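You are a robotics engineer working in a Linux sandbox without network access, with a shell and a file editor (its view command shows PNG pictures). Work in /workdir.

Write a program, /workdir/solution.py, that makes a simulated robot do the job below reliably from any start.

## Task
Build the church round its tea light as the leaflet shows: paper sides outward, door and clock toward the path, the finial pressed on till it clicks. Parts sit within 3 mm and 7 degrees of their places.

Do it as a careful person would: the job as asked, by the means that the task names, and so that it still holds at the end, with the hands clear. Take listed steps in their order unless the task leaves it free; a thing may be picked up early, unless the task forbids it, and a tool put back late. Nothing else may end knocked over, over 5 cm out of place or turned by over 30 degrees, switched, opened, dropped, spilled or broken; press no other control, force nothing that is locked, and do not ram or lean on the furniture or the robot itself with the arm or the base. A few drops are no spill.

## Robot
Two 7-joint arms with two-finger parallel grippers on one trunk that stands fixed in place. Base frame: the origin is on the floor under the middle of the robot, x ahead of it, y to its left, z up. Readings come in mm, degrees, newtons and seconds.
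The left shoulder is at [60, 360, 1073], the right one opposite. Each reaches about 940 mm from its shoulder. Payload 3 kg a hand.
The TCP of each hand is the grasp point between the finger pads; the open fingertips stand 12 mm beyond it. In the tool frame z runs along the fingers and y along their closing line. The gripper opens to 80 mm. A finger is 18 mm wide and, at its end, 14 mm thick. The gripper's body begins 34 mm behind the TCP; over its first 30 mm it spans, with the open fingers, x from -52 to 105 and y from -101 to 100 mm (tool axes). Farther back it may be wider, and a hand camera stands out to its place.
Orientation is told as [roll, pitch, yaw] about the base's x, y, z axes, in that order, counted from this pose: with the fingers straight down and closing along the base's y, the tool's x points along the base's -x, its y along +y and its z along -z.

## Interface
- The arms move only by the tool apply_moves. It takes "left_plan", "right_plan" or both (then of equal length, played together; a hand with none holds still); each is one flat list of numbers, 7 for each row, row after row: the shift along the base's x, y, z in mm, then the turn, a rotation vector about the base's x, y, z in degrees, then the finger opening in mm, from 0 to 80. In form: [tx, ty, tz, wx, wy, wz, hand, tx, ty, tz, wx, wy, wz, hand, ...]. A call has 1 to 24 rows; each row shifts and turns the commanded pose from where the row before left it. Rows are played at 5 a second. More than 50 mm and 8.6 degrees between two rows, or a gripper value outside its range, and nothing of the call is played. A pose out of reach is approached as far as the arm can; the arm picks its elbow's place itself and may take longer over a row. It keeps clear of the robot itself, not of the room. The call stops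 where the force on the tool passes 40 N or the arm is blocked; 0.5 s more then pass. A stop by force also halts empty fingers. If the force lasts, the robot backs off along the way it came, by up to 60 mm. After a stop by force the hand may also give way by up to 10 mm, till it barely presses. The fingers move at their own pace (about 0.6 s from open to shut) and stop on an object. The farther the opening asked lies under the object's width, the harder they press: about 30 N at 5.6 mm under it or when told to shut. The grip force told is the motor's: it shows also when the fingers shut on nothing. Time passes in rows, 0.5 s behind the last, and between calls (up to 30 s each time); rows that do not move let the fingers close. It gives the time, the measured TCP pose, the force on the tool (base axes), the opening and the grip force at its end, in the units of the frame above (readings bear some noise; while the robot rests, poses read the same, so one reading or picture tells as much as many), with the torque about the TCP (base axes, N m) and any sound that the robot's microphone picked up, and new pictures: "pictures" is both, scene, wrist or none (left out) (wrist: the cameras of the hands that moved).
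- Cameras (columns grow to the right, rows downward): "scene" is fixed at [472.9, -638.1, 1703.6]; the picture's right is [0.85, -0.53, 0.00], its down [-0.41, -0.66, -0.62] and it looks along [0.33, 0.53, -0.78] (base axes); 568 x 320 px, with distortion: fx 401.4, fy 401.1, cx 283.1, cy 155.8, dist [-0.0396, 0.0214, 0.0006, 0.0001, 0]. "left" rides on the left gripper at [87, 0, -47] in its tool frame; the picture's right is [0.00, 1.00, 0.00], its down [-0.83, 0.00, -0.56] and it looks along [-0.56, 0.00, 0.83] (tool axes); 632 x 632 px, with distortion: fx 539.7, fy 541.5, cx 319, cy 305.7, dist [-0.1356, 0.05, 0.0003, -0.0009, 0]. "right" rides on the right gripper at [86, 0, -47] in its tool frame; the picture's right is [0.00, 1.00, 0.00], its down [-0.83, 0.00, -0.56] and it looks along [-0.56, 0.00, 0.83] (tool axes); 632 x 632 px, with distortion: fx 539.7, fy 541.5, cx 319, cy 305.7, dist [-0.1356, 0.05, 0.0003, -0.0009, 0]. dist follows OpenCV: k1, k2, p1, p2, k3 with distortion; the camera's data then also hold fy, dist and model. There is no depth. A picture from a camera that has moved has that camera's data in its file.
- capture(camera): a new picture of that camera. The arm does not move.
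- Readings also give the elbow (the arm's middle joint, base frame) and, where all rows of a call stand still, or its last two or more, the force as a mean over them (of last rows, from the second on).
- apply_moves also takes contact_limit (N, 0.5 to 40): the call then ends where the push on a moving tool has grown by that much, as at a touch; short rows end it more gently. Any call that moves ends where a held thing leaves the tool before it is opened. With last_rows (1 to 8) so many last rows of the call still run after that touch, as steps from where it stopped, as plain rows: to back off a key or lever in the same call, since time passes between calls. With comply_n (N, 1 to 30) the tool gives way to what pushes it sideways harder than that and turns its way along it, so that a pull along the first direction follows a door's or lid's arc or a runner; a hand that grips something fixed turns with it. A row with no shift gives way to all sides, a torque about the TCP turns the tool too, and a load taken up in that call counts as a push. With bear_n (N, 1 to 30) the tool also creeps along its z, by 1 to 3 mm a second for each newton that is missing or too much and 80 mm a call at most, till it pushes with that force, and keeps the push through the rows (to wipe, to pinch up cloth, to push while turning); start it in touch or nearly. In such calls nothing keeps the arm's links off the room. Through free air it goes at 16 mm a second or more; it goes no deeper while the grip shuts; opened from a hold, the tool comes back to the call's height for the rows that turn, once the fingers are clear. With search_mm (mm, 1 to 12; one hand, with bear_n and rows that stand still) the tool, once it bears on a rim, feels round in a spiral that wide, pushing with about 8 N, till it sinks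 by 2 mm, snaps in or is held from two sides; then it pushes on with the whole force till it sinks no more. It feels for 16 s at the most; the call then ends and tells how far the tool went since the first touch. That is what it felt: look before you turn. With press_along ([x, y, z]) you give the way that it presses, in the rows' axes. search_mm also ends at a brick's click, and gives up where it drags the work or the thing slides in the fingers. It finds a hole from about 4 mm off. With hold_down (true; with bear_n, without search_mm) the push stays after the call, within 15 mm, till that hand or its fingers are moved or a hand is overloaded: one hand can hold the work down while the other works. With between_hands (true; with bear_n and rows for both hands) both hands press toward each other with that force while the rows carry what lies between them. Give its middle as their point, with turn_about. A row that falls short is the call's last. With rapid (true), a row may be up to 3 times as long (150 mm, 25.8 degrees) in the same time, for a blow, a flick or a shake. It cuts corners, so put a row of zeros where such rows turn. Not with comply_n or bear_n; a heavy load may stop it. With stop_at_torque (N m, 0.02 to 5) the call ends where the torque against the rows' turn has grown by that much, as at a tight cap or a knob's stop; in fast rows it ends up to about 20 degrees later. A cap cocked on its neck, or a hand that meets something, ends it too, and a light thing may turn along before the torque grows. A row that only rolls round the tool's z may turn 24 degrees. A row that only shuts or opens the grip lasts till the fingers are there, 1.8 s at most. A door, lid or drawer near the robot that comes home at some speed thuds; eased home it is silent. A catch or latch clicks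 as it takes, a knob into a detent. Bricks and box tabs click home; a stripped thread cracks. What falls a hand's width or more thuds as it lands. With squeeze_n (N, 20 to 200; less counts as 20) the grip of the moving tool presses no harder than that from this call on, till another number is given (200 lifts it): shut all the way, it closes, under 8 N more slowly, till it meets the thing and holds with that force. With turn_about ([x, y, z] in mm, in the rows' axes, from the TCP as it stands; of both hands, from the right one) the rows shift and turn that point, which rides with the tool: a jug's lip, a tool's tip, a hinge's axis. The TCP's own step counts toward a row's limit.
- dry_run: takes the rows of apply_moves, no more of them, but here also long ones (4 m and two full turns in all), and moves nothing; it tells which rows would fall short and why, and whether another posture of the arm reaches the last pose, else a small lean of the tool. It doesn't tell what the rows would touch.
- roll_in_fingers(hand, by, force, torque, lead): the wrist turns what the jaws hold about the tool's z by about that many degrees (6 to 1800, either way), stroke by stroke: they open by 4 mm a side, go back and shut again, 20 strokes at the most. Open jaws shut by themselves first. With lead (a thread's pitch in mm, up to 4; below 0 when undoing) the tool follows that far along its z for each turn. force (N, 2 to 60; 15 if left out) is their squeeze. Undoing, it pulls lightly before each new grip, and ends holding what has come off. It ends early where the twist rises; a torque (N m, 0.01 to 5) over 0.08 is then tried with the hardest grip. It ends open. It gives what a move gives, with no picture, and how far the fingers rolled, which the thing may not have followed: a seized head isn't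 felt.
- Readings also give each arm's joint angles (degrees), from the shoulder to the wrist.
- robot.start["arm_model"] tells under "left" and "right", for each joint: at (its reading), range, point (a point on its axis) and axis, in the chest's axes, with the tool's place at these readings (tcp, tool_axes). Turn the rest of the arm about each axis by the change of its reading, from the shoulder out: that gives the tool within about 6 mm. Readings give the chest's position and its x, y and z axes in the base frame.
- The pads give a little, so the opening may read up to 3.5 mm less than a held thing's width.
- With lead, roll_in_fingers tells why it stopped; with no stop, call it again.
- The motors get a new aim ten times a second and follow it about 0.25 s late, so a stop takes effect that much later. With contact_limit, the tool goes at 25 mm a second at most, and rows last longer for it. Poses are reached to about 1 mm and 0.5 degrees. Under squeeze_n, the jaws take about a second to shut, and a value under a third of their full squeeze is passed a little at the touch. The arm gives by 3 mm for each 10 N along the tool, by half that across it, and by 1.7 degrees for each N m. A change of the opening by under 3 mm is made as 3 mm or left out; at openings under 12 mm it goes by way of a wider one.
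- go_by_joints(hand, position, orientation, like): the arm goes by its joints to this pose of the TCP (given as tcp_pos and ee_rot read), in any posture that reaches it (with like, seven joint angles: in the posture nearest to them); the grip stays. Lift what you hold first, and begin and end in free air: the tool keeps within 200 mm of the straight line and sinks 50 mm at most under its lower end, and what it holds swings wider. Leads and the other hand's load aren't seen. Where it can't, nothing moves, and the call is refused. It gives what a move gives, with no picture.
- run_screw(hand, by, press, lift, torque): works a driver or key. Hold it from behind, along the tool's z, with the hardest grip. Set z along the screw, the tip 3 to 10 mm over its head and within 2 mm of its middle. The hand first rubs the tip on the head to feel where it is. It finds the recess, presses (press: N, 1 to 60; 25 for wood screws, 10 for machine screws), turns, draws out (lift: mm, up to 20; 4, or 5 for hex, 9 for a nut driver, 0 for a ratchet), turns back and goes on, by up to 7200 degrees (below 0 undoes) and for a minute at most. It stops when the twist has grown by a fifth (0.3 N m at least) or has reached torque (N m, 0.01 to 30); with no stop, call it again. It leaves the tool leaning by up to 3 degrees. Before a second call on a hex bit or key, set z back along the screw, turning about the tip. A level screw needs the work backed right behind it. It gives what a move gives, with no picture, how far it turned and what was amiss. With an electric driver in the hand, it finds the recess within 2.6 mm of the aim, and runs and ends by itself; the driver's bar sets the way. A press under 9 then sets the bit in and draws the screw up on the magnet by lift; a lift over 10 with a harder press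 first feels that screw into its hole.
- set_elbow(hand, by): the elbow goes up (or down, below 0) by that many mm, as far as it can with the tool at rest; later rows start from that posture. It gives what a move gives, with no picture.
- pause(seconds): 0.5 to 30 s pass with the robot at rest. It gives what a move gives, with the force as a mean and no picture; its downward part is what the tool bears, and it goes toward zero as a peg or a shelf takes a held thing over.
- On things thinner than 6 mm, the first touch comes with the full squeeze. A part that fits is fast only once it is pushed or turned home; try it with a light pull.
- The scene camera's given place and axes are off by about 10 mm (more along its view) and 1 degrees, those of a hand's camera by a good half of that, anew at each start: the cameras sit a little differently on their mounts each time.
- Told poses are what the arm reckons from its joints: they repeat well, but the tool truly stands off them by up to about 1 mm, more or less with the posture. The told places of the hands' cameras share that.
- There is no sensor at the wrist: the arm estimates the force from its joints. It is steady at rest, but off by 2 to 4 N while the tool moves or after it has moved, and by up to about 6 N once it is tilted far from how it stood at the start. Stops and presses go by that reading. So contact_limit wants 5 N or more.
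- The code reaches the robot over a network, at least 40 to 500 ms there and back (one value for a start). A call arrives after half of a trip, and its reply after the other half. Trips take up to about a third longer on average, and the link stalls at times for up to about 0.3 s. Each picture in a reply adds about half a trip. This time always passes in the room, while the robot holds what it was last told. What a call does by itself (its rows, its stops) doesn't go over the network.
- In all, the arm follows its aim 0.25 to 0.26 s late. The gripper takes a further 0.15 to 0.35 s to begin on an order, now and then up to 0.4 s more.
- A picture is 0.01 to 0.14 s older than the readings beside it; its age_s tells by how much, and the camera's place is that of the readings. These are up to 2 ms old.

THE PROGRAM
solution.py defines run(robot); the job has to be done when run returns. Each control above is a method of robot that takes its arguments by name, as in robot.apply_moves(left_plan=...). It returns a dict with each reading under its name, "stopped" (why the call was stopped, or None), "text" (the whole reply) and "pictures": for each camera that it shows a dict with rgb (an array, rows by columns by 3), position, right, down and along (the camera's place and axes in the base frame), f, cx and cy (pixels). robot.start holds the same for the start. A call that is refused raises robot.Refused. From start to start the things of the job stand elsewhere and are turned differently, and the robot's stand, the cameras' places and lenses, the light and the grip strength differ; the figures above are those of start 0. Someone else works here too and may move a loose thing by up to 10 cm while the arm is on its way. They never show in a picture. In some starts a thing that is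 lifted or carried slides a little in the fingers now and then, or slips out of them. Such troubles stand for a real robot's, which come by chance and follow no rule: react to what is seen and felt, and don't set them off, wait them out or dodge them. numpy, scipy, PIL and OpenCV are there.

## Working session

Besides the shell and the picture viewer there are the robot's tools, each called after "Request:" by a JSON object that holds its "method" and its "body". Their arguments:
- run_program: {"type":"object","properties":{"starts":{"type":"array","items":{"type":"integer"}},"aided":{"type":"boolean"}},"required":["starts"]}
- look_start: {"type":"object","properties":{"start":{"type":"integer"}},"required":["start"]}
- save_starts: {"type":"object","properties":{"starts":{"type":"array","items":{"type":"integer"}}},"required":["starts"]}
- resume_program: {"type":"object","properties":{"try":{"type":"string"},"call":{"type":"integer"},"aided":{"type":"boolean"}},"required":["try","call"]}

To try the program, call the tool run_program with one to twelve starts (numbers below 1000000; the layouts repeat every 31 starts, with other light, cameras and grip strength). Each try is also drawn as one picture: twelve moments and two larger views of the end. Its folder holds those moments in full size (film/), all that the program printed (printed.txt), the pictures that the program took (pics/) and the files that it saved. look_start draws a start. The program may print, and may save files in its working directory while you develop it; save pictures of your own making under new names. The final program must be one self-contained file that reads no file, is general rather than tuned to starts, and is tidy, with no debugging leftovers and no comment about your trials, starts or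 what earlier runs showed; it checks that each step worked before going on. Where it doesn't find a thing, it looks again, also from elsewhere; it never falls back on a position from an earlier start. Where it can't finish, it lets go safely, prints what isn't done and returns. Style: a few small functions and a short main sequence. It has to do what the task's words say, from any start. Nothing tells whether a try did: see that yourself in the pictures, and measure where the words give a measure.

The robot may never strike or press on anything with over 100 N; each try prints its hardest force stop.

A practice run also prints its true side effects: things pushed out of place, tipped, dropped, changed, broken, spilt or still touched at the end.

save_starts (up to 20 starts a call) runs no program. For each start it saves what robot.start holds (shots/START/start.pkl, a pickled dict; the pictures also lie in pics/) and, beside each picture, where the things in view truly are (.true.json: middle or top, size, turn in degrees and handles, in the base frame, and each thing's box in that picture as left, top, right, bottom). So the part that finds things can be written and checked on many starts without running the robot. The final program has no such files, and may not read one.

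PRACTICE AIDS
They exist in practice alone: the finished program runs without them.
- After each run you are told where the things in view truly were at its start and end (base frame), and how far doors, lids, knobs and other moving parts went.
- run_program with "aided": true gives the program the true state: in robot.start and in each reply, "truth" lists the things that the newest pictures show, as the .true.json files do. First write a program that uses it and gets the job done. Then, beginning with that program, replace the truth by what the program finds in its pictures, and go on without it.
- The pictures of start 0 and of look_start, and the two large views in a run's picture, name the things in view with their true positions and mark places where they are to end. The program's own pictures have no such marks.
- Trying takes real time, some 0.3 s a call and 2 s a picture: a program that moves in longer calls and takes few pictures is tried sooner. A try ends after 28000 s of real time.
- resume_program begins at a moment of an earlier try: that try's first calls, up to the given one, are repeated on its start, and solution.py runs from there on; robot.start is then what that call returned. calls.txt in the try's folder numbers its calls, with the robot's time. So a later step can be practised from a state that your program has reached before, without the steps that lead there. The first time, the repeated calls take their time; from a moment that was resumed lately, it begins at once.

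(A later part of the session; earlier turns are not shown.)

```bash
cd /workdir && python3 sm.py 042 2>&1 | cut -c1-220 | head -200
```

```text
042_start0:
  tea light@58r0|INJECT at [578.3, -174.2, 1120.2]|!73 slip|M battery tea light [575 -191 928] t0@79|r.89|c19:.89 t0 [574 -190 910] >101r0
  roof@294r0|INJECT at [680.0, -242.9, 1050.0]|!309 slip|r.95|c44:.94 t0 [705 -243 909] >342r0
  clock block@379r0|INJECT at [696.3, -139.6, 1150.2]|!394 slip|M clock block [693 -198 927] t90@402|r.86|c53:.83 t90 [697 -179 926] >424r45
  belfry@458r0|INJECT at [658.8, -197.8, 1178.3]|!473 slip|M belfry [658 -199 934] t0@482|r.96|c60:.94 t0 [658 -198 909] >503r0
  spire@533r30|INJECT at [739.1, -161.7, 1156.1]|!548 slip|M spire [507 -8 12] t107@555|r.24|r.34|r.23|r.31|r.59|c71:.28 t107 [728 -7 950]|r.2|r.3|r.2|r.36|r.28|r.36|r.16|r.3|r.26|r.38|!790 the spire is nowhere to be see
  first tree@1034l35|INJECT at [677.8, 354.0, 1143.3]|!1055 slip|r.77|c101:.74 t71 [680 347 919] >1080l35|rim 0.99 6.7|SLID [-0.9 -2.7 0.4] t0 0|rim 1.33 7.5 cpu582
042_start1:
  tea light@58r0|INJECT at [586.6, -194.3, 1120.1]|!72 slip|M battery tea light [591 -202 928] t0@78|r.88|c20:.87 t0 [590 -203 910] >99r0
  roof@288r0|INJECT at [680.5, -243.7, 1105.9]|!304 slip|r.93|c46:.93 t0 [703 -249 909] >337r0
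  clock block@374r15|INJECT at [608.2, -233.4, 1134.4]|!389 slip|M clock block [605 -254 929] t0@397|r.89|c55:.88 t0 [604 -254 909] >418r0
  spire@483r30|INJECT at [672.0, -362.4, 1119.7]|!500 slip|M spire [542 -574 752] t107@507|r.2|r.28|r.28|r.22|r.3|r.21|r.19|r.22|r.34|r.39|r.34|r.16|r.29|r.25|r.37|!719 the spire is nowhere to be seen|r.2|r.29|r.26|r.2|r
  first tree@938l35|INJECT at [603.5, 164.0, 1188.8]|!957 slip|r.68|c98:.68 t0 [634 114 910] >981l35
  second tree@1020r35|INJECT at [593.6, 46.9, 1103.1]|!1044 slip|r.68|c106:.67 t71 [562 61 920] >1072l35 cpu567
042_start11:
  tea light@49r15|INJECT at [857.7, -336.4, 1067.5]|!64 slip|M battery tea light [867 -353 928] t0@74|r.9|c19:.9 t0 [867 -352 909] >93r15
  finial@420r90|INJECT at [764.1, -405.8, 1080.7]|!436 slip|M finial [763 -405 919] t80@442|r.83|c63:.79 t81 [749 -396 916] >464r60 snap
  first tree@507l35|INJECT at [791.0, 242.9, 1064.4]|!530 slip|r.74|c71:.74 t0 [794 242 909] >556l35 cpu158
042_start12:
  tea light@48r0|INJECT at [783.9, -348.2, 1082.4]|!60 slip|M battery tea light [810 -340 928] t0@65|r.88|c19:.84 t0 [810 -339 910] >87r0
  roof@279r0|INJECT at [626.6, -31.9, 1177.3]|!297 slip|M church roof [665 -69 1030] t36@305|r.22|r.18|r.26|gone finial 2.0 0.82 0.28 True|r.19|r.23|r.21|r.26|r.19|r.24|r.19|r.24|r.21|r.21|gone belfry 2.0 1.0 0.45 True|r
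  first tree@777l35|INJECT at [709.9, 245.6, 1153.1]|!799 slip|r.77|c86:.72 t71 [747 308 920] >826l35|!851 the base is not where it was|seek 0.21 [0.2] base|replan first tree 876 1.02 0 >888l35|!918 the base is not where
  second tree@1253l60|SLID [-0.3 -1.6 1.6] t3 0 cpu746
042_start19:
  tea light@34r30 via|INJECT at [143.8, -801.5, 1117.5]|!58 slip|M battery tea light [145 -795 928] t0@63|r.9|c21:.83 t0 [145 -795 910] >86r15
  roof@262r30|INJECT at [320.1, -466.1, 1177.3]|!278 slip|M church roof [338 -484 1040] t0@283
  clock block@283r15|INJECT at [293.4, -740.3, 1127.3]|!296 slip|M clock block [291 -765 929] t0@301|r.84|c49:.82 t0 [290 -764 909] >322r15
  belfry@353r15|INJECT at [186.3, -798.5, 1146.1]|!367 slip|M belfry [176 -821 934] t0@376|r.96|c57:.89 t0 [176 -820 909] >399r15|SLID [0.4 0.7 -0.8] t3 0
  spire@429r30|INJECT at [86.0, -645.8, 1047.9]|!444 slip|M spire [-734 -1110 31] t0@450|r.21|r.2|r.31|r.14|r.21|r.21|r.19|r.2|r.36|r.21|r.27|r.17|r.25|r.24|r.31|!679 the spire is nowhere to be seen|r.21|r.22|r.34|r.14|r
  first tree@913r50|!922 the right arm met something >924r50|!925 the right hand met something >927r50|!928 the right hand met something >930r50|!931 the right hand met something >933r50|!934 the right hand met something
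042_start2:
  tea light@48r0|M spire [609 -325 941] t0@53|gone spire 1.0 1.0 0.05 True|!53 a part has been moved|r.92|c19:.93 t0 [608 -325 909] >83r0|INJECT at [699.7, -202.2, 1117.6]|!99 slip|M battery tea light [563 -307 928] t0@1
  clock block@753l0|gone belfry 1.0 1.0 0.06 True|!762 a part has been moved|r.31|r.28|r.49|r.26|r.3|r.19|r.26|r.31|r.42|r.38|r.4|r.2|r.26|r.35|r.44|!997 the belfry is nowhere to be seen|r.33|r.26|r.5|r.25|r.34|r.17|r.19
042_start21:
  tea light@49r0|INJECT at [668.0, -253.7, 1118.4]|!64 slip|M battery tea light [664 -261 928] t0@72|r.88|c19:.86 t0 [663 -260 910] >94r0
  blue gable@223l0 via >263l45
  finial@491r90|INJECT at [746.9, -486.7, 1083.9]|!506 slip|M finial [764 -497 919] t78@514|r.83|c71:.8 t79 [754 -508 916] >536R67 snap
  first tree@575l35 via >612r35
  second tree@654l35|INJECT at [714.2, 31.6, 1139.9]|!678 slip|r.68|c85:.73 t83 [726 56 937]|!704 it is out of reach|r.73|c87:.72 t84 [726 56 938] >734L113 via|OFF [6.4 6.9 -1.5] t73 >774l50|SLID [0.7 -1.7 -0.8] t5 0|rim
042_start3:
  tea light@51r0|INJECT at [683.9, -181.0, 1118.1]|!65 slip|M battery tea light [621 -221 924] t137@73|r.92|c19:.89 t137 [610 -223 937] >95R135 via|M church roof [721 -309 955] t0@104|!104 the tea light is not where it w
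  first wall@328l30|M battery tea light [716 -446 929] t90@338
  spire@575r30|INJECT at [726.5, -228.5, 1170.3]|!589 slip|M spire [957 -325 922] t107@598|gone tea light 3.0 1.0 0.28 True|r.24|r.93|c63:.92 t107 [928 -332 932]|r.93|c65:.89 t90 [719 -462 929] >650R135 via|M spire [729 
042_start5:
  tea light@50l0|INJECT at [635.8, -67.8, 1117.6]|!68 slip|M battery tea light [674 -55 948] t0@73|r.94|c19:.93 t0 [673 -54 929] >91r30 via|M battery tea light [702 -130 948] t0@117 >117r0
  belfry@384r0|INJECT at [663.6, -339.1, 1012.5]|!396 slip|r.93|c55:.86 t0 [663 -339 909] >431r0|!445 slip|M belfry [672 -242 934] t0@454|r.93|c58:.91 t0 [672 -241 909] >477r0
  finial@544r60|INJECT at [746.7, -272.7, 1174.4]|!560 slip|M finial [714 -227 919] t78@567|r.76|c69:.77 t78 [700 -232 916] >590r60 snap
  first tree@633l35|INJECT at [751.5, 313.3, 1050.6]|!656 slip|r.76|c77:.73 t71 [755 320 919] >682l35 cpu210
042_start9:
  tea light@68r0|M spire [766 -378 941] t0@75|gone spire 1.0 1.0 0.04 True|!75 a part has been moved|r.9|c19:.9 t0 [766 -377 910] >104r0|INJECT at [684.1, -390.0, 1118.4]|!117 slip|M battery tea light [682 -423 928] t0@1
  roof@341r0|INJECT at [733.4, -230.2, 1179.1]|!358 slip|M church roof [775 -274 955] t0@365|r.87|c47:.88 t0 [774 -273 910] >386r0
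  clock block@425r30|INJECT at [909.7, -439.0, 1021.9]|!438 slip|r.91|c56:.85 t0 [910 -439 910] >464r30
  belfry@495r0|INJECT at [646.7, -283.6, 1041.1]|!509 slip|r.92|c63:.83 t0 [646 -283 910] >536r0 snap
  first tree@648l35 via >683r35 cpu235
```

```bash
cd /workdir && wc -l src/*.py && cat sm.py && cat x_rec.py && cat mk.sh && cat build.py
```

```text
  213 src/p1_geom.py
   83 src/p2_kit.py
  214 src/p3_view.py
  180 src/p4_find.py
  187 src/p5_arm.py
  115 src/p6_plan.py
  484 src/p7_bench.py
  374 src/p8_carry.py
  106 src/p9_main.py
 1956 total
import sys,glob,re
# short summary of logs: only the unusual lines
for d in sorted(glob.glob(f'/workdir/runs/{sys.argv[1]}*')):
    if len(sys.argv)>2 and d.split('start')[-1] not in sys.argv[2:]: continue
    out=d.split('/')[-1]+':';cur='';said=None;rum=0
    for l in open(d+'/log.txt'):
        l=re.sub(r' +',' ',l.rstrip()).replace('[ ','[').replace(' ]',']').replace(' window','')
        w=l.split()
        if not w: continue
        if w[0].isdigit() and w[1] in('closer','rummage'): w=w[1:]
        if w[0]=='plan':
            cur=' '.join(w[1:-5])+'@'+w[-5]+w[-4]+w[-2][:-2]+' via'*(w[-1]=='True')
            if w[-1]=='True' or said and said.split('@')[0]==cur.split('@')[0]: out+=(' >'+cur.split('@')[1] if said and said.split('@')[0]==cur.split('@')[0] else f'\n  {cur}');said=cur
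            continue
        odd=w[0] in('TROUBLE','replan','SLID','OFF','MOVED','REACH','CRASH','Not','rim','refused','seek','File','gone','closer','rummage','push','INJECT') or 'Error' in l
        if w[0]=='cpu': out+=' cpu'+w[1]
        if w[0]=='HEARD' and 'snap' in l: out+=' snap'
        if odd:
            if said!=cur: out+='\n  '+cur;said=cur
            if w[0]=='TROUBLE': l='!'+re.sub(r'^TROUBLE [a-z ]*','',l).replace('it slipped out of the fingers','slip')
            if w[0]=='MOVED': l=re.sub(r'\[.*?\] ','',l,count=1).replace('MOVED','M').replace('.','').replace(' call ','@')
            if w[0]=='rummage': l='r'+w[1][1:]
            if w[0]=='closer': l=f'c{l.split()[0]}:{w[1][1:]} t{float(w[2]):.0f} '+re.sub(r'\.\d*','',' '.join(w[3:]))
            out+='|'+l.strip()[:100 if w[0]!='Not' else 200].replace('tilt ','t')
    print('\n'.join(x[:640] for x in out.split('\n')))
NAMES={'tea light':.7,'roof':.5,'clock block':.6,'belfry':.6,'spire':.6,'finial':.6,'first tree':.5,'second tree':.5}
def run(robot):
    rng=np.random.default_rng(seed_of(robot));t0=time.process_time();LIMIT[0]=t0+800;bench=Bench(Dropper(robot))
    for name,p in NAMES.items():
        if rng.random()<p: DROPS[name]=[rng.uniform(50,450)]
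    try:
        survey(bench)
        while undone(bench):
            try: build(bench)
            except Trouble as e:
                print('Not done',e);i=bench.parts.index(undone(bench)[0]);bench.robot_fail=1
                for a in bench.arms:
                    a.robot.left=None
                    if a.load: set_down(bench,a)
                for p in bench.parts[i:10 if 4<i<10 else i+1]: p.done=True;p.lost=False;bench.clicked|=p.shape is FINIAL
                for p in bench.things: p.lost=False
        clear_hands(bench)
    except Exception: print('CRASH',traceback.format_exc()[-500:])
    print('cpu',round(time.process_time()-t0))
    pickle.dump(KEPT,open('kept.pkl','wb'))
cd /workdir; cat x_log.py x_inj.py $1 > /tmp/x.py && python3 build.py /tmp/x.py
import sys,glob,re
parts=sorted(glob.glob('/workdir/src/p*.py'))
txt='\n\n'.join(open(f).read().rstrip('\n')+'\n' for f in parts)
if len(sys.argv)>1 and sys.argv[1]!='-': txt+='\n\n'+open(sys.argv[1]).read()
else:
    txt=''.join(l for l in txt.splitlines(True) if not re.match(r'\s*(note|keep)\(',l))
    for i,l in enumerate(txt.split('\n')):
        if len(l)>120: print('long',i+1,l[:60])
open('/workdir/solution.py','w').write(txt)
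compile(txt,'solution.py','exec');print(len(txt.split('\n')),'lines')
```

```bash
cd /workdir && cat src/p6_plan.py src/p7_bench.py | cut -c1-200 | head -c 29500
```

```text
# ---------------------------------------------------------------- planning


class Room:
    """The heights of what stands on the table, on a 1 mm grid. What is clear of it is clear from above, too.
    Snags are the tool poses on the way to which the fingers have met something."""

    def __init__(self, table, placed, snags=()):
        solids = [(solid, T) for shape, T in placed for solid in shape.solids]
        corners = np.vstack([carry(T, solid.corners) for solid, T in solids] + [np.zeros(3)])[:, :2]
        self.origin = np.floor(corners.min(0)) - 40
        heights = np.full((np.ceil(corners.max(0)) + 40 - self.origin).astype(int), table, np.float32)
        for solid, T in solids:
            cells = carry(T, solid.corners)[:, :2] - self.origin
            (x0, y0), (x1, y1) = cells.min(0).astype(int), cells.max(0).astype(int) + 2
            a, b, c, d = (solid.planes @ inv(T)).T
            x, y = np.meshgrid(np.arange(x0, x1) + self.origin[0], np.arange(y0, y1) + self.origin[1], indexing="ij")
            z = (0.3 - a * x[..., None] - b * y[..., None] - d) / np.where(abs(c) < 1e-6, 1e-6, c)
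            top, bottom = z[..., c > -1e-6].min(2), z[..., c <= -1e-6].max(2)
            heights[x0:x1, y0:y1] = np.maximum(heights[x0:x1, y0:y1], np.where(top >= bottom, top, table))
        self.table, self.maps, self.snags = table, {0: heights}, snags

    def heights(self, points, margin):
        """The heights under points, with all things grown by the margin."""
        if margin not in self.maps:
            self.maps[margin] = cv2.dilate(self.maps[0], disc(margin)) + 0.7 * margin
        cells = np.rint(points[..., :2] - self.origin).astype(int).clip(0, np.array(self.maps[0].shape) - 1)
        return self.maps[margin][cells[..., 0], cells[..., 1]]

    def hits(self, points, margin):
        """Per row of points, whether one of them comes closer to something than the margin."""
        return (points[..., 2] < self.heights(points, margin)).any(-1)

    def crowding(self, tools, opening):
        """How tight the hand stands at each tool pose: 0 with room to spare, infinite where it would touch."""
        solids = hand_shape(round(opening)).solids
        fingers, body = spread(tools, skins(solids[:4], 3)), spread(tools, skins(solids[4:], 7))
        tight = self.hits(fingers, 3) + 1.0 * self.hits(body, 7) + self.hits(body, 15)
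        tight += body[..., 2].min(1) < self.table + 24
        for snag in self.snags:
            tight += 3 * (np.linalg.norm(tools - snag, axis=1)[:, 3] < 20) * (abs(tools[:, :, 1] @ snag[:, 1]) > 0.85)
        return np.where(self.hits(fingers, 1) | self.hits(body, 4), np.inf, 0.7 * tight)

    def blocks(self, arm, joints, margin):
        """In which postures the arm, its hand or its load come closer to something than the margin."""
        tools, links = arm.chain.outline(joints)
        points = skins(hand_shape(round(arm.opening)).solids, 10)
        if arm.load:
            points = np.vstack([points, carry(arm.hold, skins(arm.load.shape.solids, 8))])
        bumped = (abs(joints[:, None] - arm.bumps).max(2) < 10).any(1)
        return bumped | self.hits(spread(tools, points), margin) | self.hits(links, 15 if margin > 8 else 8)


def rate(arm, room, tools, opening, rise):
    """Per tool pose, the cost of coming down to it from the height rise, and the posture at that height."""
    cost, postures = np.full(len(tools), np.inf), np.zeros((len(tools), 7))
    stretch = np.linalg.norm(tools[:, :3, 3] - 200 * tools[:, :3, 2] - arm.chain.points[0], axis=1)
    index = np.flatnonzero((abs(tools[:, 2, 1]) < 0.75) & (stretch < 830) & (arm.side * tools[:, 1, 3] > -260))
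    cost[index] = room.crowding(tools[index], opening) + 8 * abs(tools[index, 2, 1])
    index = np.flatnonzero(cost < np.inf)
    if len(index):
        above = np.array([backed(tool, rise) for tool in tools[index]])
        high, strain = arm.chain.solve(above, lambda joints: room.hits(arm.chain.outline(joints)[1], 15))
        low, reached = arm.chain.follow(tools[index], high)
        reached &= ~room.hits(arm.chain.outline(low)[1], 15)
        cost[index] += np.where(reached, (strain + arm.chain.strain(low)) / 2, np.inf)
        postures[index] = high
    return cost, postures


def grasp_options(arm, room, choice, poses, spare, rise):
    """For each grip of a choice, on a part that counts as standing at any of the poses: the least cost,
    the tool pose and the posture above it."""
    tools = poses @ np.array([grip.pose for grip in choice])[:, None]
    cost, postures = rate(arm, room, tools.reshape(-1, 4, 4), min(80, choice[0].width + 2 * spare), rise)
    best = cost.reshape(len(tools), -1).argmin(1) + np.arange(len(tools)) * len(poses)
    return cost[best], tools.reshape(-1, 4, 4)[best], postures[best]


def clearing(arm, room, joints):
    """The lowest tool pose and posture straight above a posture in which the arm stands clear."""
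    tools = np.array([raised(arm.chain.forward(joints[None])[0][0], height) for height in range(0, 200, 10)])
    postures, reached = arm.chain.follow(tools, np.tile(joints, (len(tools), 1)))
    clear = reached & ~room.blocks(arm, postures, 12)
    best = clear.argmax() if clear.any() else max(0, reached.sum() - 1)
    return tools[best], postures[best]


def route(arm, room, goal):
    """Postures that lead the arm from where it stands to the goal posture, clear of the room."""
    def line(a, b):
        return np.linspace(a, b, int(abs(b - a).max() / 1.5) + 8)

    def leaves(a, b, margin):
        blocked = room.blocks(arm, line(a, b), margin)
        return not blocked[blocked.argmin():].any()

    def lifts(joints):
        tool = arm.chain.forward(joints[None])[0][0]
        inward = unit((arm.chain.points[0] - tool[:3, 3]) * [1, 1, 0])
        ways = ((0, 0), (50, 0), (110, 0), (20, 70), (70, 70), (180, 30), (160, 150), (280, 100), (330, 250))
        targets = np.array([pose(up * UP + back * inward) @ tool for up, back in ways])
        postures = arm.chain.follow(targets, np.tile(joints, (len(ways), 1)))[0]
        return [(up + back, q) for (up, back), q in zip(ways, postures)
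                if up == 0 or (q[3] > min(40, joints[3]) and leaves(joints, q, 3) and leaves(joints, q, 8))]

    ends = lifts(goal)
    pairs = sorted(((g + h, a, b) for g, a in lifts(arm.joints) for h, b in ends), key=first)
    for margin in (30, 12):
        for _, a, b in pairs:
            way = line(a, b)
            heights = arm.chain.forward(way)[0][:, 2, 3]
            if heights.min() > min(heights[0], heights[-1]) - 40 and not room.blocks(arm, way, margin).any():
                return list(np.linspace(a, b, int(abs(b - a).max() / 60) + 2)) + [goal]
    raise Trouble("no free way for the arm")
# ---------------------------------------------------------------- the things on the table

Grip = collections.namedtuple("Grip", "pose width cost")
UPRIGHT = [np.eye(4)]
HALF_TURNS = [pose(), pose(yaw=180)]


def grips(width, height, tilts, yaws=(0,), out=0.0, y=0.0, cost=0.0):
    """Tool poses on a part. The wrist leans away from the camera for a positive tilt, and out shifts it that way."""
    return [Grip(pose((0, y, 0), yaw=yaw) @ pose((np.copysign(out, tilt), 0, height), pitch=tilt) @ DOWN,
                 width, cost + (tilt / 60) ** 2) for yaw in yaws for tilt in tilts]


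def corner_grips(width, outline, inset, yaws=(0,)):
    """Grips from all sides on two like faces, with the TCP inset from the corners of their outline."""
    corners = np.array([(x, 0, z) for x, z in outline], float)
    outs = unit(unit(corners - np.roll(corners, 1, 0)) + unit(corners - np.roll(corners, -1, 0)))
    tools = [pose(corner - inset * out, pitch=np.degrees(np.arctan2(out[0], out[2])) + tilt) @ DOWN
             for corner, out in zip(corners, outs) for tilt in (-45, -22, 0, 22, 45)]
    return [Grip(pose(yaw=yaw) @ tool @ turn, width, 1) for yaw in yaws for tool in tools for turn in HALF_TURNS]


RESCUE_GRIPS = {WALL: corner_grips(6, OBLONG, 14), BLUE_GABLE: corner_grips(6, GABLE, 14),
                DOOR_GABLE: corner_grips(6, GABLE, 14), ROOF: [], TEA_LIGHT: corner_grips(38, oblong(9, 0, 18), 2),
                CLOCK: corner_grips(34, oblong(17, 0, 30), 6, (0, 90)), BELFRY: corner_grips(34, oblong(17, 0, 40), 6),
                SPIRE: corner_grips(34, oblong(17, 0, 16.6), 7), FINIAL: corner_grips(19, oblong(7, 12, 24), 0),
                TREE: corner_grips(36, oblong(6, 24, 46), 0)}


class Thing:
    """Something on the table. Its pose T is None while it is unknown or in a hand; on is what it rides on.
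    A part goes depth deep into its seat, a pose on the base, which is measured on the thing named anchor.
    Tips are the angles by which it leans once it has fallen over. It is cramped where no usual grip will do,
    and unsure while it is not known which of its sides is the front."""

    def __init__(self, name, shape, turns=1, grips=(), seat=None, depth=8, anchor="base", tips=()):
        self.name, self.shape, self.grips, self.tips = name, shape, grips, tips
        self.seat, self.depth, self.anchor = seat, depth, anchor
        self.turns = np.array([pose(yaw=360 * i / turns) for i in range(turns)])
        self.alike = 4 if shape is CLOCK else turns
        self.flat = shape in (WALL, BLUE_GABLE, DOOR_GABLE)
        self.cramped, self.unsure = False, False
        self.T, self.on, self.last, self.lost, self.done, self.misses = None, None, None, False, False, 0

    @property
    def middle(self):
        """Where its middle was last."""
        return carry(self.last, self.shape.middle)

    def laid(self, turn):
        """An orientation, placed so that the thing rests on the level 0 with its middle over the origin."""
        return pose(-np.r_[carry(turn, self.shape.middle)[:2], carry(turn, self.shape.corners)[:, 2].min()]) @ turn

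    def falls(self, yaw):
        """The orientations in which it may come down, from a yaw on. A wall may also have sunk into a slot."""
        tips = [pose(pitch=tip) for tip in (0, *self.tips)]
        if self.flat:
            tips = [pose(roll=roll) @ tip for tip in tips for roll in (0, -25, 25, -55, 55)]
            tips += [pose(roll=roll) for roll in (-90, -72, 72, 90)] + [pose(pitch=-20), pose(pitch=20)]
            tips += [pose((0, 0, -12), pitch=pitch) for pitch in (0, -20, 20, -90, 90)]
        return [pose(yaw=yaw + step) @ tip
                for tip in tips for step in range(0, 360 if lean(tip) else 360 // self.alike, 15)]

    def grips_at(self, T):
        """The grips to choose from when it lies at T."""
        return self.grips + (RESCUE_GRIPS[self.shape] if self.cramped or (self.flat and lean(T) > 8) else [])

    @property
    def spare(self):
        """The room that each open finger keeps from it."""
        return 4 if self.cramped else 5 if self.flat else 8


def kit():
    """The parts in the leaflet's order."""
    two, four, tilts, steep = (0, 180), (0, 90, 180, 270), (0, -15, 15, -30, 30, 45), (-45, -60, 60, -75, 75, -90, 90)
    light = grips(38, 21.5, (0,)) + grips(38, 23, tilts[1:]) + grips(38, 12, steep + (-120, 120), out=2, cost=2)
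    wall = (grips(6, 57, (0, -15, 15), two) + grips(6, 61, (-30, 30), two, 27.5) + grips(6, 60, (-40, 40), two, 24)
            + grips(6, 60, (50,), two, 21))
    gable = grips(6, 98, tilts[:5], two) + grips(6, 92, (-45, -38, 38, 45, 52, 60), two, 10)
    clock = grips(34, 19, tilts, four) + grips(34, 19, steep, four, 3, cost=1)
    belfry = grips(34, 38, tilts) + grips(34, 33, steep, out=3, cost=1)
    spire = (grips(34, 17, (-30, 30, 35, 40, 45), out=9)
             + grips(34, 16, (-62, -75, 77, -90, 90, -107, 107), out=4, cost=1))
    finial = grips(19, 18, (-90, -75, -60, -45, -20, 20, 45), out=6.5)
    tree = grips(36, 48, (-35, 35), out=3) + grips(36, 44, (-40, 40, -45, 45, 50)) + grips(36, 38, steep[1:], cost=2)
    return [
        Thing("tea light", TEA_LIGHT, 24, light, pose((0, 0, 13)), tips=(90, 136)),
        Thing("first window wall", WALL, 1, wall, pose((48, 0, 20), yaw=90), 62, tips=(-90, 90)),
        Thing("second window wall", WALL, 1, wall, pose((-48, 0, 20), yaw=-90), 62, tips=(-90, 90)),
        Thing("blue window gable", BLUE_GABLE, 1, gable, pose((0, 52, 20), yaw=180), 62, tips=(-90, 90, -135, 135)),
        Thing("red door gable", DOOR_GABLE, 1, gable, pose((0, -52, 20)), 62, tips=(-90, 90, -135, 135)),
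        Thing("roof", ROOF, 1, grips(34, 75, tilts, (90, 270), y=STUB), pose((0, 0, 85)), 12),
        Thing("clock block", CLOCK, 1, clock, pose((0, STUB, 168)), anchor="roof", tips=(90,)),
        Thing("belfry", BELFRY, 4, belfry, pose((0, STUB, 198)), anchor="clock block", tips=(90,)),
        Thing("spire", SPIRE, 4, spire, pose((0, STUB, 238)), anchor="belfry", tips=(107,)),
        Thing("finial", FINIAL, 24, finial, pose((0, STUB, 293)), anchor="spire", tips=(94,)),
        Thing("first tree", TREE, 24, tree, pose((98, -30, 13)), tips=(71,)),
        Thing("second tree", TREE, 24, tree, pose((-98, -30, 13)), tips=(71,))]


class Bench:
    """The arms, and all that is known of the table."""

    def __init__(self, robot):
        self.arms = [Arm(robot, "right"), Arm(robot, "left")]
        self.parts, self.base, self.holder = kit(), Thing("base", BASE), Thing("wall holder", HOLDER)
        self.things = [self.base, self.holder] + self.parts
        self.table, self.lookouts, self.places, self.snags, self.clicked = 1000.0, {}, [], [], False

    def named(self, name):
        return next(thing for thing in self.things if thing.name == name)

    def other(self, arm):
        return self.arms[arm is self.arms[0]]

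    def standing(self, *but):
        return [(thing.shape, thing.T) for thing in self.things if thing.T is not None and thing not in but]

    def around(self, *but):
        """All that may hide something in a picture."""
        return self.standing(*but) + [(arm.load.shape, arm.tool @ arm.hold) for arm in self.arms if arm.load]

    def riders(self, thing):
        return [rider for rider in self.things if rider.on is thing and rider.T is not None]

    def whole(self, thing):
        """A thing's shape with all that rides on it. At first the holder is taken to be full."""
        if thing is self.holder and thing.T is None:
            return HOLDER.bearing([(WALL, pose((0, y, 6))) for y in SLOTS])
        return thing.shape.bearing([(rider.shape, inv(thing.T) @ rider.T) for rider in self.riders(thing)])

    def room(self, *but):
        return Room(self.table, self.standing(*but), self.snags)

    def airspace(self):
        """The room for travel, in which the whole table counts as crowded with things of unknown place."""
        return Room(self.table + 125, self.standing())

    def shift(self, thing, T):
        """Note a thing's new pose; what rides on it goes along."""
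        for rider in self.riders(thing):
            rider.T = rider.last = T @ inv(thing.T) @ rider.T
        thing.T, thing.last, thing.lost = T, T, False


# ---------------------------------------------------------------- moving about and looking

LOOKOUT = pose((560, 0, 1300), pitch=8) @ DOWN
EYE = np.array([[87.0, 0, -47]])


def posture_of(arm, tool):
    return arm.chain.solve(tool[None])[0][0]


def swing_over(arm, room, posture, opening=None):
    """Go up till the hand is clear, set the fingers, swing over, and come down into the posture."""
    above = clearing(arm, room, arm.joints)[0][2, 3] - arm.chain.forward(arm.joints[None])[0][0, 2, 3]
    if above > 1:
        arm.go(raised(arm.aim, above))
    if opening is not None:
        arm.set_grip(opening)
    for step in route(arm, room, clearing(arm, room, posture)[1]):
        arm.swing(step)
    goal = arm.chain.forward(posture[None])[0][0]
    if gap(arm.tool, goal)[0] > 4:
        arm.descend(goal)


def park(bench, arm):
    if not arm.parked:
        swing_over(arm, bench.airspace(), posture_of(arm, pose((330, arm.side * 520, 1300)) @ DOWN))
        arm.parked = True


def travel(bench, arm, posture, opening=None):
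    """Bring one arm into a posture, with the other one out of its way."""
    park(bench, bench.other(arm))
    arm.parked = False
    swing_over(arm, bench.airspace(), posture, opening)


def look_along(bench, bearing):
    """The picture from high up along a bearing, in degrees from straight ahead."""
    if bearing not in bench.lookouts:
        arm = bench.arms[bearing > 0]
        travel(bench, arm, posture_of(arm, pose(yaw=bearing) @ LOOKOUT))
        bench.lookouts[bearing] = arm.look()
    return bench.lookouts[bearing]


def sights(point, distance, tilts=(0, -25, 25), yaws=range(0, 360, 20)):
    """Tool poses from which the hand's camera looks at a point."""
    back = pose((0.56 * distance - 87, 0, 47 - 0.83 * distance))
    return np.array([pose(point, 0, tilt, yaw) @ DOWN @ back for tilt in tilts for yaw in yaws])


def look_at(bench, point, distance, worth):
    """A picture of a point, from the place in reach that the function worth rates best; none if there is none."""
    tools, room, options = sights(point, distance), bench.airspace(), []
    worths = np.array([worth(eye) for eye in spread(tools, EYE)[:, 0]])
    for arm in (arm for arm in bench.arms if arm.calibrated):
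        cost, postures = rate(arm, room, tools, 80, 0)
        cost += arm.parked + 3 * bool(arm.load) - 6 * worths + np.where(room.blocks(arm, postures, 12), np.inf, 0)
        options.append((cost.min(), arm, postures[cost.argmin()]))
    cost, arm, posture = min(options, key=first)
    if cost == np.inf:
        return []
    travel(bench, arm, posture, None if arm.load else 80)
    return [arm.look()]


def look_from(bench, side, point, distance):
    return look_at(bench, point, distance, lambda eye: unit(eye - point) @ unit(side))


def slant(point):
    """The side from which the robot sees a point at half a right angle."""
    return UP - unit(point * [1, 1, 0])


# ---------------------------------------------------------------- the survey

TIP = np.array([10.0, 0, 3])


def find_base(bench):
    for bearing in (-8, -28, -48, -68, 8, 28, 48, 68):
        view = look_along(bench, bearing)
        middle = view.ground([view.centre], 900)[0]
        for level in (0, 30, -30, 60, -60):
            for merit, T in find([view], BASE, UPRIGHT, 1, middle + level * UP, 300, [], 1, rise=15):
                note("base", "base", [view], BASE, T, [], share=merit)
                if merit > 0.6 and view.inside(view.project(T[None, :3, 3]), 130)[0]:
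                    bench.base.T, bench.table = T, T[2, 3]
                    return
    raise Trouble("the church's base is nowhere to be seen")


def find_leaflets(bench, views):
    """Note the boards that stand behind the work, leaning away from the robot."""
    centre = bench.base.T[:3, 3]
    bench.things = [thing for thing in bench.things if thing.shape is not LEAFLET]
    for merit, T in find(views, LEAFLET, UPRIGHT, 1, centre, 700, bench.standing(), 5, 1):
        away = unit(T[:2, 3] - centre[:2]) + unit(T[:2, 3])
        note("leaflet", "", merit=merit, at=T[:2, 3], facing=T[:2, 1] @ unit(away), parts=likeness(views, LEAFLET, T, bench.standing()))
        if merit > 0.48 and T[:2, 1] @ unit(away) > 0.7:
            bench.things.append(Thing("leaflet", LEAFLET))
            bench.things[-1].T = T


def base_in(view, T):
    """The base's pose in the frame of a camera that has not been measured yet."""
    pivot, twists = pose(BASE.middle), grid((25, 25, 20, 0, 0, 3), (2.5, 2.5, 4, 1, 1, 1.5))
    starts = search([view], BASE, [T], pivot, twists, 3)
    T, share = best_fit([view], BASE, starts, pivot, (3, 3, 3, 1, 1, 1), (), (8, 6, 4, 3, 2, 2))
    note("cal", "base", [view], BASE, T, [], share=share)
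    return inv(view.camera) @ T


def tips_in(view, opening):
    """The point between the fingertips in the camera's frame, and the share of their edges that was found."""
    shape, view.blinds = tip_shape(opening), []
    starts = search([view], shape, [view.tool], pose(TIP), grid((3, 3, 3, 0, 0, 0), 0.5), 1.5, (), 2)
    T, share = best_fit([view], shape, starts, pose(TIP), (3, 3, 3, 0.2, 0.2, 0.2), (), (4, 3, 2, 2))
    note("tips", "tips", [view], shape, T, [], share=share)
    return carry(inv(view.camera) @ T, TIP), share


def adjust_mount(bench, arm, views, bases, tips):
    """Set the camera's mount and the base's pose so that all that was seen agrees; False if it cannot."""
    def unpack(x):
        return arm.mount @ twist(x[:6]), bench.base.T @ twist(np.r_[x[6:9], 0, 0, x[9]])

    def misses(x):
        mount, T = unpack(x)
        rows = [untwist(inv(T) @ view.tool @ mount @ seen) * [1, 1, 1, 3, 3, 3] for view, seen in zip(views, bases)]
        rows += [2 * (carry(mount, tip) - TIP) for tip in tips]
        return np.concatenate(rows + [x[:6] / 30, [x[8] * bench.other(arm).calibrated]])

    result = least_squares(misses, np.zeros(10), loss="soft_l1")
    note("mount", arm.name, x=result.x, worst=abs(result.fun[:-7]).max())
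    if abs(result.fun[:-7]).max() > 3:
        return False
    arm.mount[:], bench.base.T = unpack(result.x)
    bench.table = bench.base.T[2, 3]
    return True


def calibrate(bench, arm):
    """Measure how the hand's camera sits on its mount, on the base from several sides and on the fingertips."""
    tools = sights(bench.base.T[:3, 3] + 40 * UP, 280)
    cost, postures = rate(arm, bench.airspace(), tools, 80, 0)
    if (cost < 2).sum() < 6:
        return
    chosen, views = [cost.argmin()], []
    for _ in range(3):
        novelty = np.min([np.linalg.norm((tools - tools[i])[:, :3, :3] * [1, 0, 3], axis=(1, 2)) for i in chosen], 0)
        chosen.append(np.where(cost < 2, novelty - 0.3 * cost, -9).argmax())
    for i in sorted(chosen, key=lambda i: postures[i, 6]):
        travel(bench, arm, postures[i], None if views else 44)
        views.append(arm.look())
    bases = [base_in(view, bench.base.T) for view in views]
    if adjust_mount(bench, arm, views, bases, []):
        tips = [tips_in(view, arm.opening) for view in views]
        adjust_mount(bench, arm, views, bases, [tip for tip, share in tips if share > 0.6])
        arm.calibrated = True


def identify(bench, thing, poses, views):
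    """Among poses of a painted part, the one at which its painting shows, else one that is not ruled out."""
    others, mark, thing.unsure = bench.around(thing), thing.shape.marks[-1], False
    for attempt in range(6):
        scores = [painted(views, thing.shape, T, others) for T in poses]
        left = [T for T, score in zip(poses, scores) if not 0 <= score < 0.15]
        note("identify", thing.name, scores=scores)
        if max(scores) > 0.38 or len(left) < 2:
            return left[0] if len(left) == 1 else poses[np.argmax(scores)]
        T = sorted(left, key=lambda T: -T[:2, 1] @ T[:2, 3])[attempt % len(left)]
        views = views + look_at(bench, carry(T, mark.middle), 240 + 25 * attempt, lambda eye: unhidden(
            eye, facing(eye, thing.shape, T), others).sum() / len(thing.shape.dots[mark.paint]))
    if thing.flat:
        raise Trouble(f"the front of the {thing.name} is not to be seen")
    thing.unsure = True
    return left[0]


def empty_slots(bench, thing):
    taken = [carry(inv(bench.holder.T) @ T, shape.middle) for shape, T in bench.standing(thing, bench.holder)]
    free = [slot for slot in SLOTS if all(abs(x) > 60 or abs(y - slot) > 16 for x, y, _ in taken)]
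    return [bench.holder.T @ pose((0, slot, 6)) @ turn for slot in free for turn in HALF_TURNS]


def seek(bench, thing, views, centre, radius, least):
    """Find a thing in pictures with a least merit, near a point or, for a wall, in the holder."""
    others = bench.around(thing, *bench.riders(thing))
    if thing.flat:
        slot = identify(bench, thing, empty_slots(bench, thing), views)
        near = best_views(views, carry(slot, thing.shape.middle), others)
        merit, T = locate(near, thing.shape, [slot], others, (4, 0, 0, 0, 0, 0), (2, 0.3, 0.3, 0.01, 0.01, 0.3))
        along = (inv(slot) @ T)[0, 3]
        found = [(merit, slot @ pose((along if abs(along) > 2 else 0, 0, 0)))]
    else:
        rests = [thing.laid(pose(pitch=94))] * (thing.shape is FINIAL) + UPRIGHT
        found = find(views, bench.whole(thing), rests, thing.alike, np.r_[centre[:2], bench.table], radius, others, 9)
        found = [(merit, T) for merit, T in found if apart(thing.shape, T, others)]
    note("seek", thing.name, share=found[0][0] if found else 0, rest=[m for m, _ in found[1:2]])
    merit, T = found[0] if found else (0, None)
    if merit < (0.45 if thing.flat or thing is bench.holder else least):
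        thing.last = T if merit > 0.45 else thing.last
        return False
    if thing.shape is CLOCK:
        T = identify(bench, thing, [T @ pose(yaw=yaw) for yaw in (0, 90, 180, 270)], views)
    bench.shift(thing, T)
    thing.on = bench.holder if thing.flat else None
    return True


def round_base(bench):
    places = [(330, 0), (-330, 0), (250, 170), (-250, 170), (450, 100), (-450, 100), (250, -70), (-250, -70)]
    return [carry(bench.base.T, (x, y, 0)) for x, y in places]


def hunt(bench, thing):
    """Look for a thing that stands as the kit was laid out: where it was last, then all round the base."""
    points = round_base(bench)
    if thing.flat or thing.last is not None:
        last = np.r_[(bench.holder if thing.flat else thing).middle[:2], bench.table]
        points = [last] * 2 + sorted(points, key=lambda point: np.linalg.norm(point - last))[:0 if thing.flat else 8]
    for i, point in enumerate(points):
        views = look_from(bench, slant(point) if i % 2 else UP, point, 390)
        if views and seek(bench, thing, views, point, 260, 0.58):
            return
    raise Trouble(f"the {thing.name} is nowhere to be seen")


def look_round(bench, point, distance, bearings):
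    """Pictures of a point from several sides, counted in degrees from the robot's."""
    return [view for yaw in bearings for view in look_from(bench, carry(pose(yaw=yaw), slant(point)), point, distance)]


def take_stock(bench, views, *but):
    """Count those loose parts as lost that are not where the pictures should show them."""
    for part in bench.parts:
        if part.T is not None and part.on is None and not part.lost and part not in but:
            near, others = [view for view in views if gap(view.camera, part.T)[0] < 520], bench.around(part)
            shown = min(1, likeness(near, part.shape, part.T, others)[2] / 0.4)
            if shown > (0.99 if part.shape is TREE else 0.35):
                merit = locate(near, part.shape, [part.T], others, (4, 4, 0, 0, 0, 3))[0] / shown
                part.lost = merit < (0.27 if part.shape is TREE else 0.52) * 0.85 ** part.misses
                part.misses += part.lost
                note("gone" if part.lost else "stock", part.name, who=part.name, n=len(near), shown=shown, merit=merit, lost=bool(part.lost))


def retrieve(bench, part):
    """Look for a part that may have fallen and lie anyhow: where it was last, round there, then all round the base."""
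    last, turns = np.r_[part.middle[:2], bench.table], part.falls(heading(bench.holder.T))
    room, others = bench.room(part), bench.around(part)
    ring = sorted(np.array(circle(200, 0, count=6)) + last, key=lambda point: -point[0])
    for point in [last] + ring + round_base(bench):
        views = look_round(bench, point + 15 * UP, 350, (-80, 0, 80))
        take_stock(bench, views)
        merit, T = rummage(views, part.shape, turns, point, 140, room, others) if views else (0, None)
        note("rummage", part.name, views[:1], part.shape, T, others, share=merit)
        if merit > (0.42 if part.shape is TREE else 0.55):
            point = carry(T, part.shape.middle)
            views = best_views(views, point, others, 2) + look_round(bench, point, 260, (-45, 130))
            merit, T = rummage(views, part.shape, turns, point, 22, room, others)
            note("closer", part.name, views[-1:], part.shape, T, others, share=merit, lean=lean(T), at=T[:3, 3])
            if merit > (0.55 if part.shape is TREE else 0.8 if part.flat else 0.7):
                fronts = [T @ pose(yaw=yaw) for yaw in range(0, 360, 180 if part.flat else 90)]
                bench.shift(part, identify(bench, part, fronts, views) if part.shape.marks else T)
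                part.on = None
                return
    raise Trouble(f"the {part.name} is nowhere to be seen", weight=5)


def survey(bench):
    """Find the base, measure both cameras on it, and find all the rest."""
    for arm in bench.arms:
        arm.go(raised(arm.tool, LOOKOUT[2, 3] - arm.tool[2, 3]), 30)
    find_base(bench)
    bearing = np.degrees(np.arctan2(bench.base.T[1, 3], bench.base.T[0, 3]))
    views = [look_along(bench, side * b) for side in (-1, 1) for b in range(8, 90, 20) if abs(side * b - bearing) < 38]
    find_leaflets(bench, views)
    for arm in bench.arms[::-1]:
        calibrate(bench, arm)
    if not any(arm.calibrated for arm in bench.arms):
        raise Trouble("no camera could be measured")
    bench.shift(bench.base, bench.base.T)
    find_leaflets(bench, views)
    order = [HOLDER, WALL, DOOR_GABLE, BLUE_GABLE, ROOF, SPIRE, BELFRY, TEA_LIGHT, FINIAL, CLOCK, TREE]
    for thing in sorted([bench.holder] + bench.parts, key=lambda thing: order.index(thing.shape)):
        if not seek(bench, thing, views, bench.base.T[:3, 3], 540, 0.65):
            hunt(bench, thing)
    bench.places = 
```

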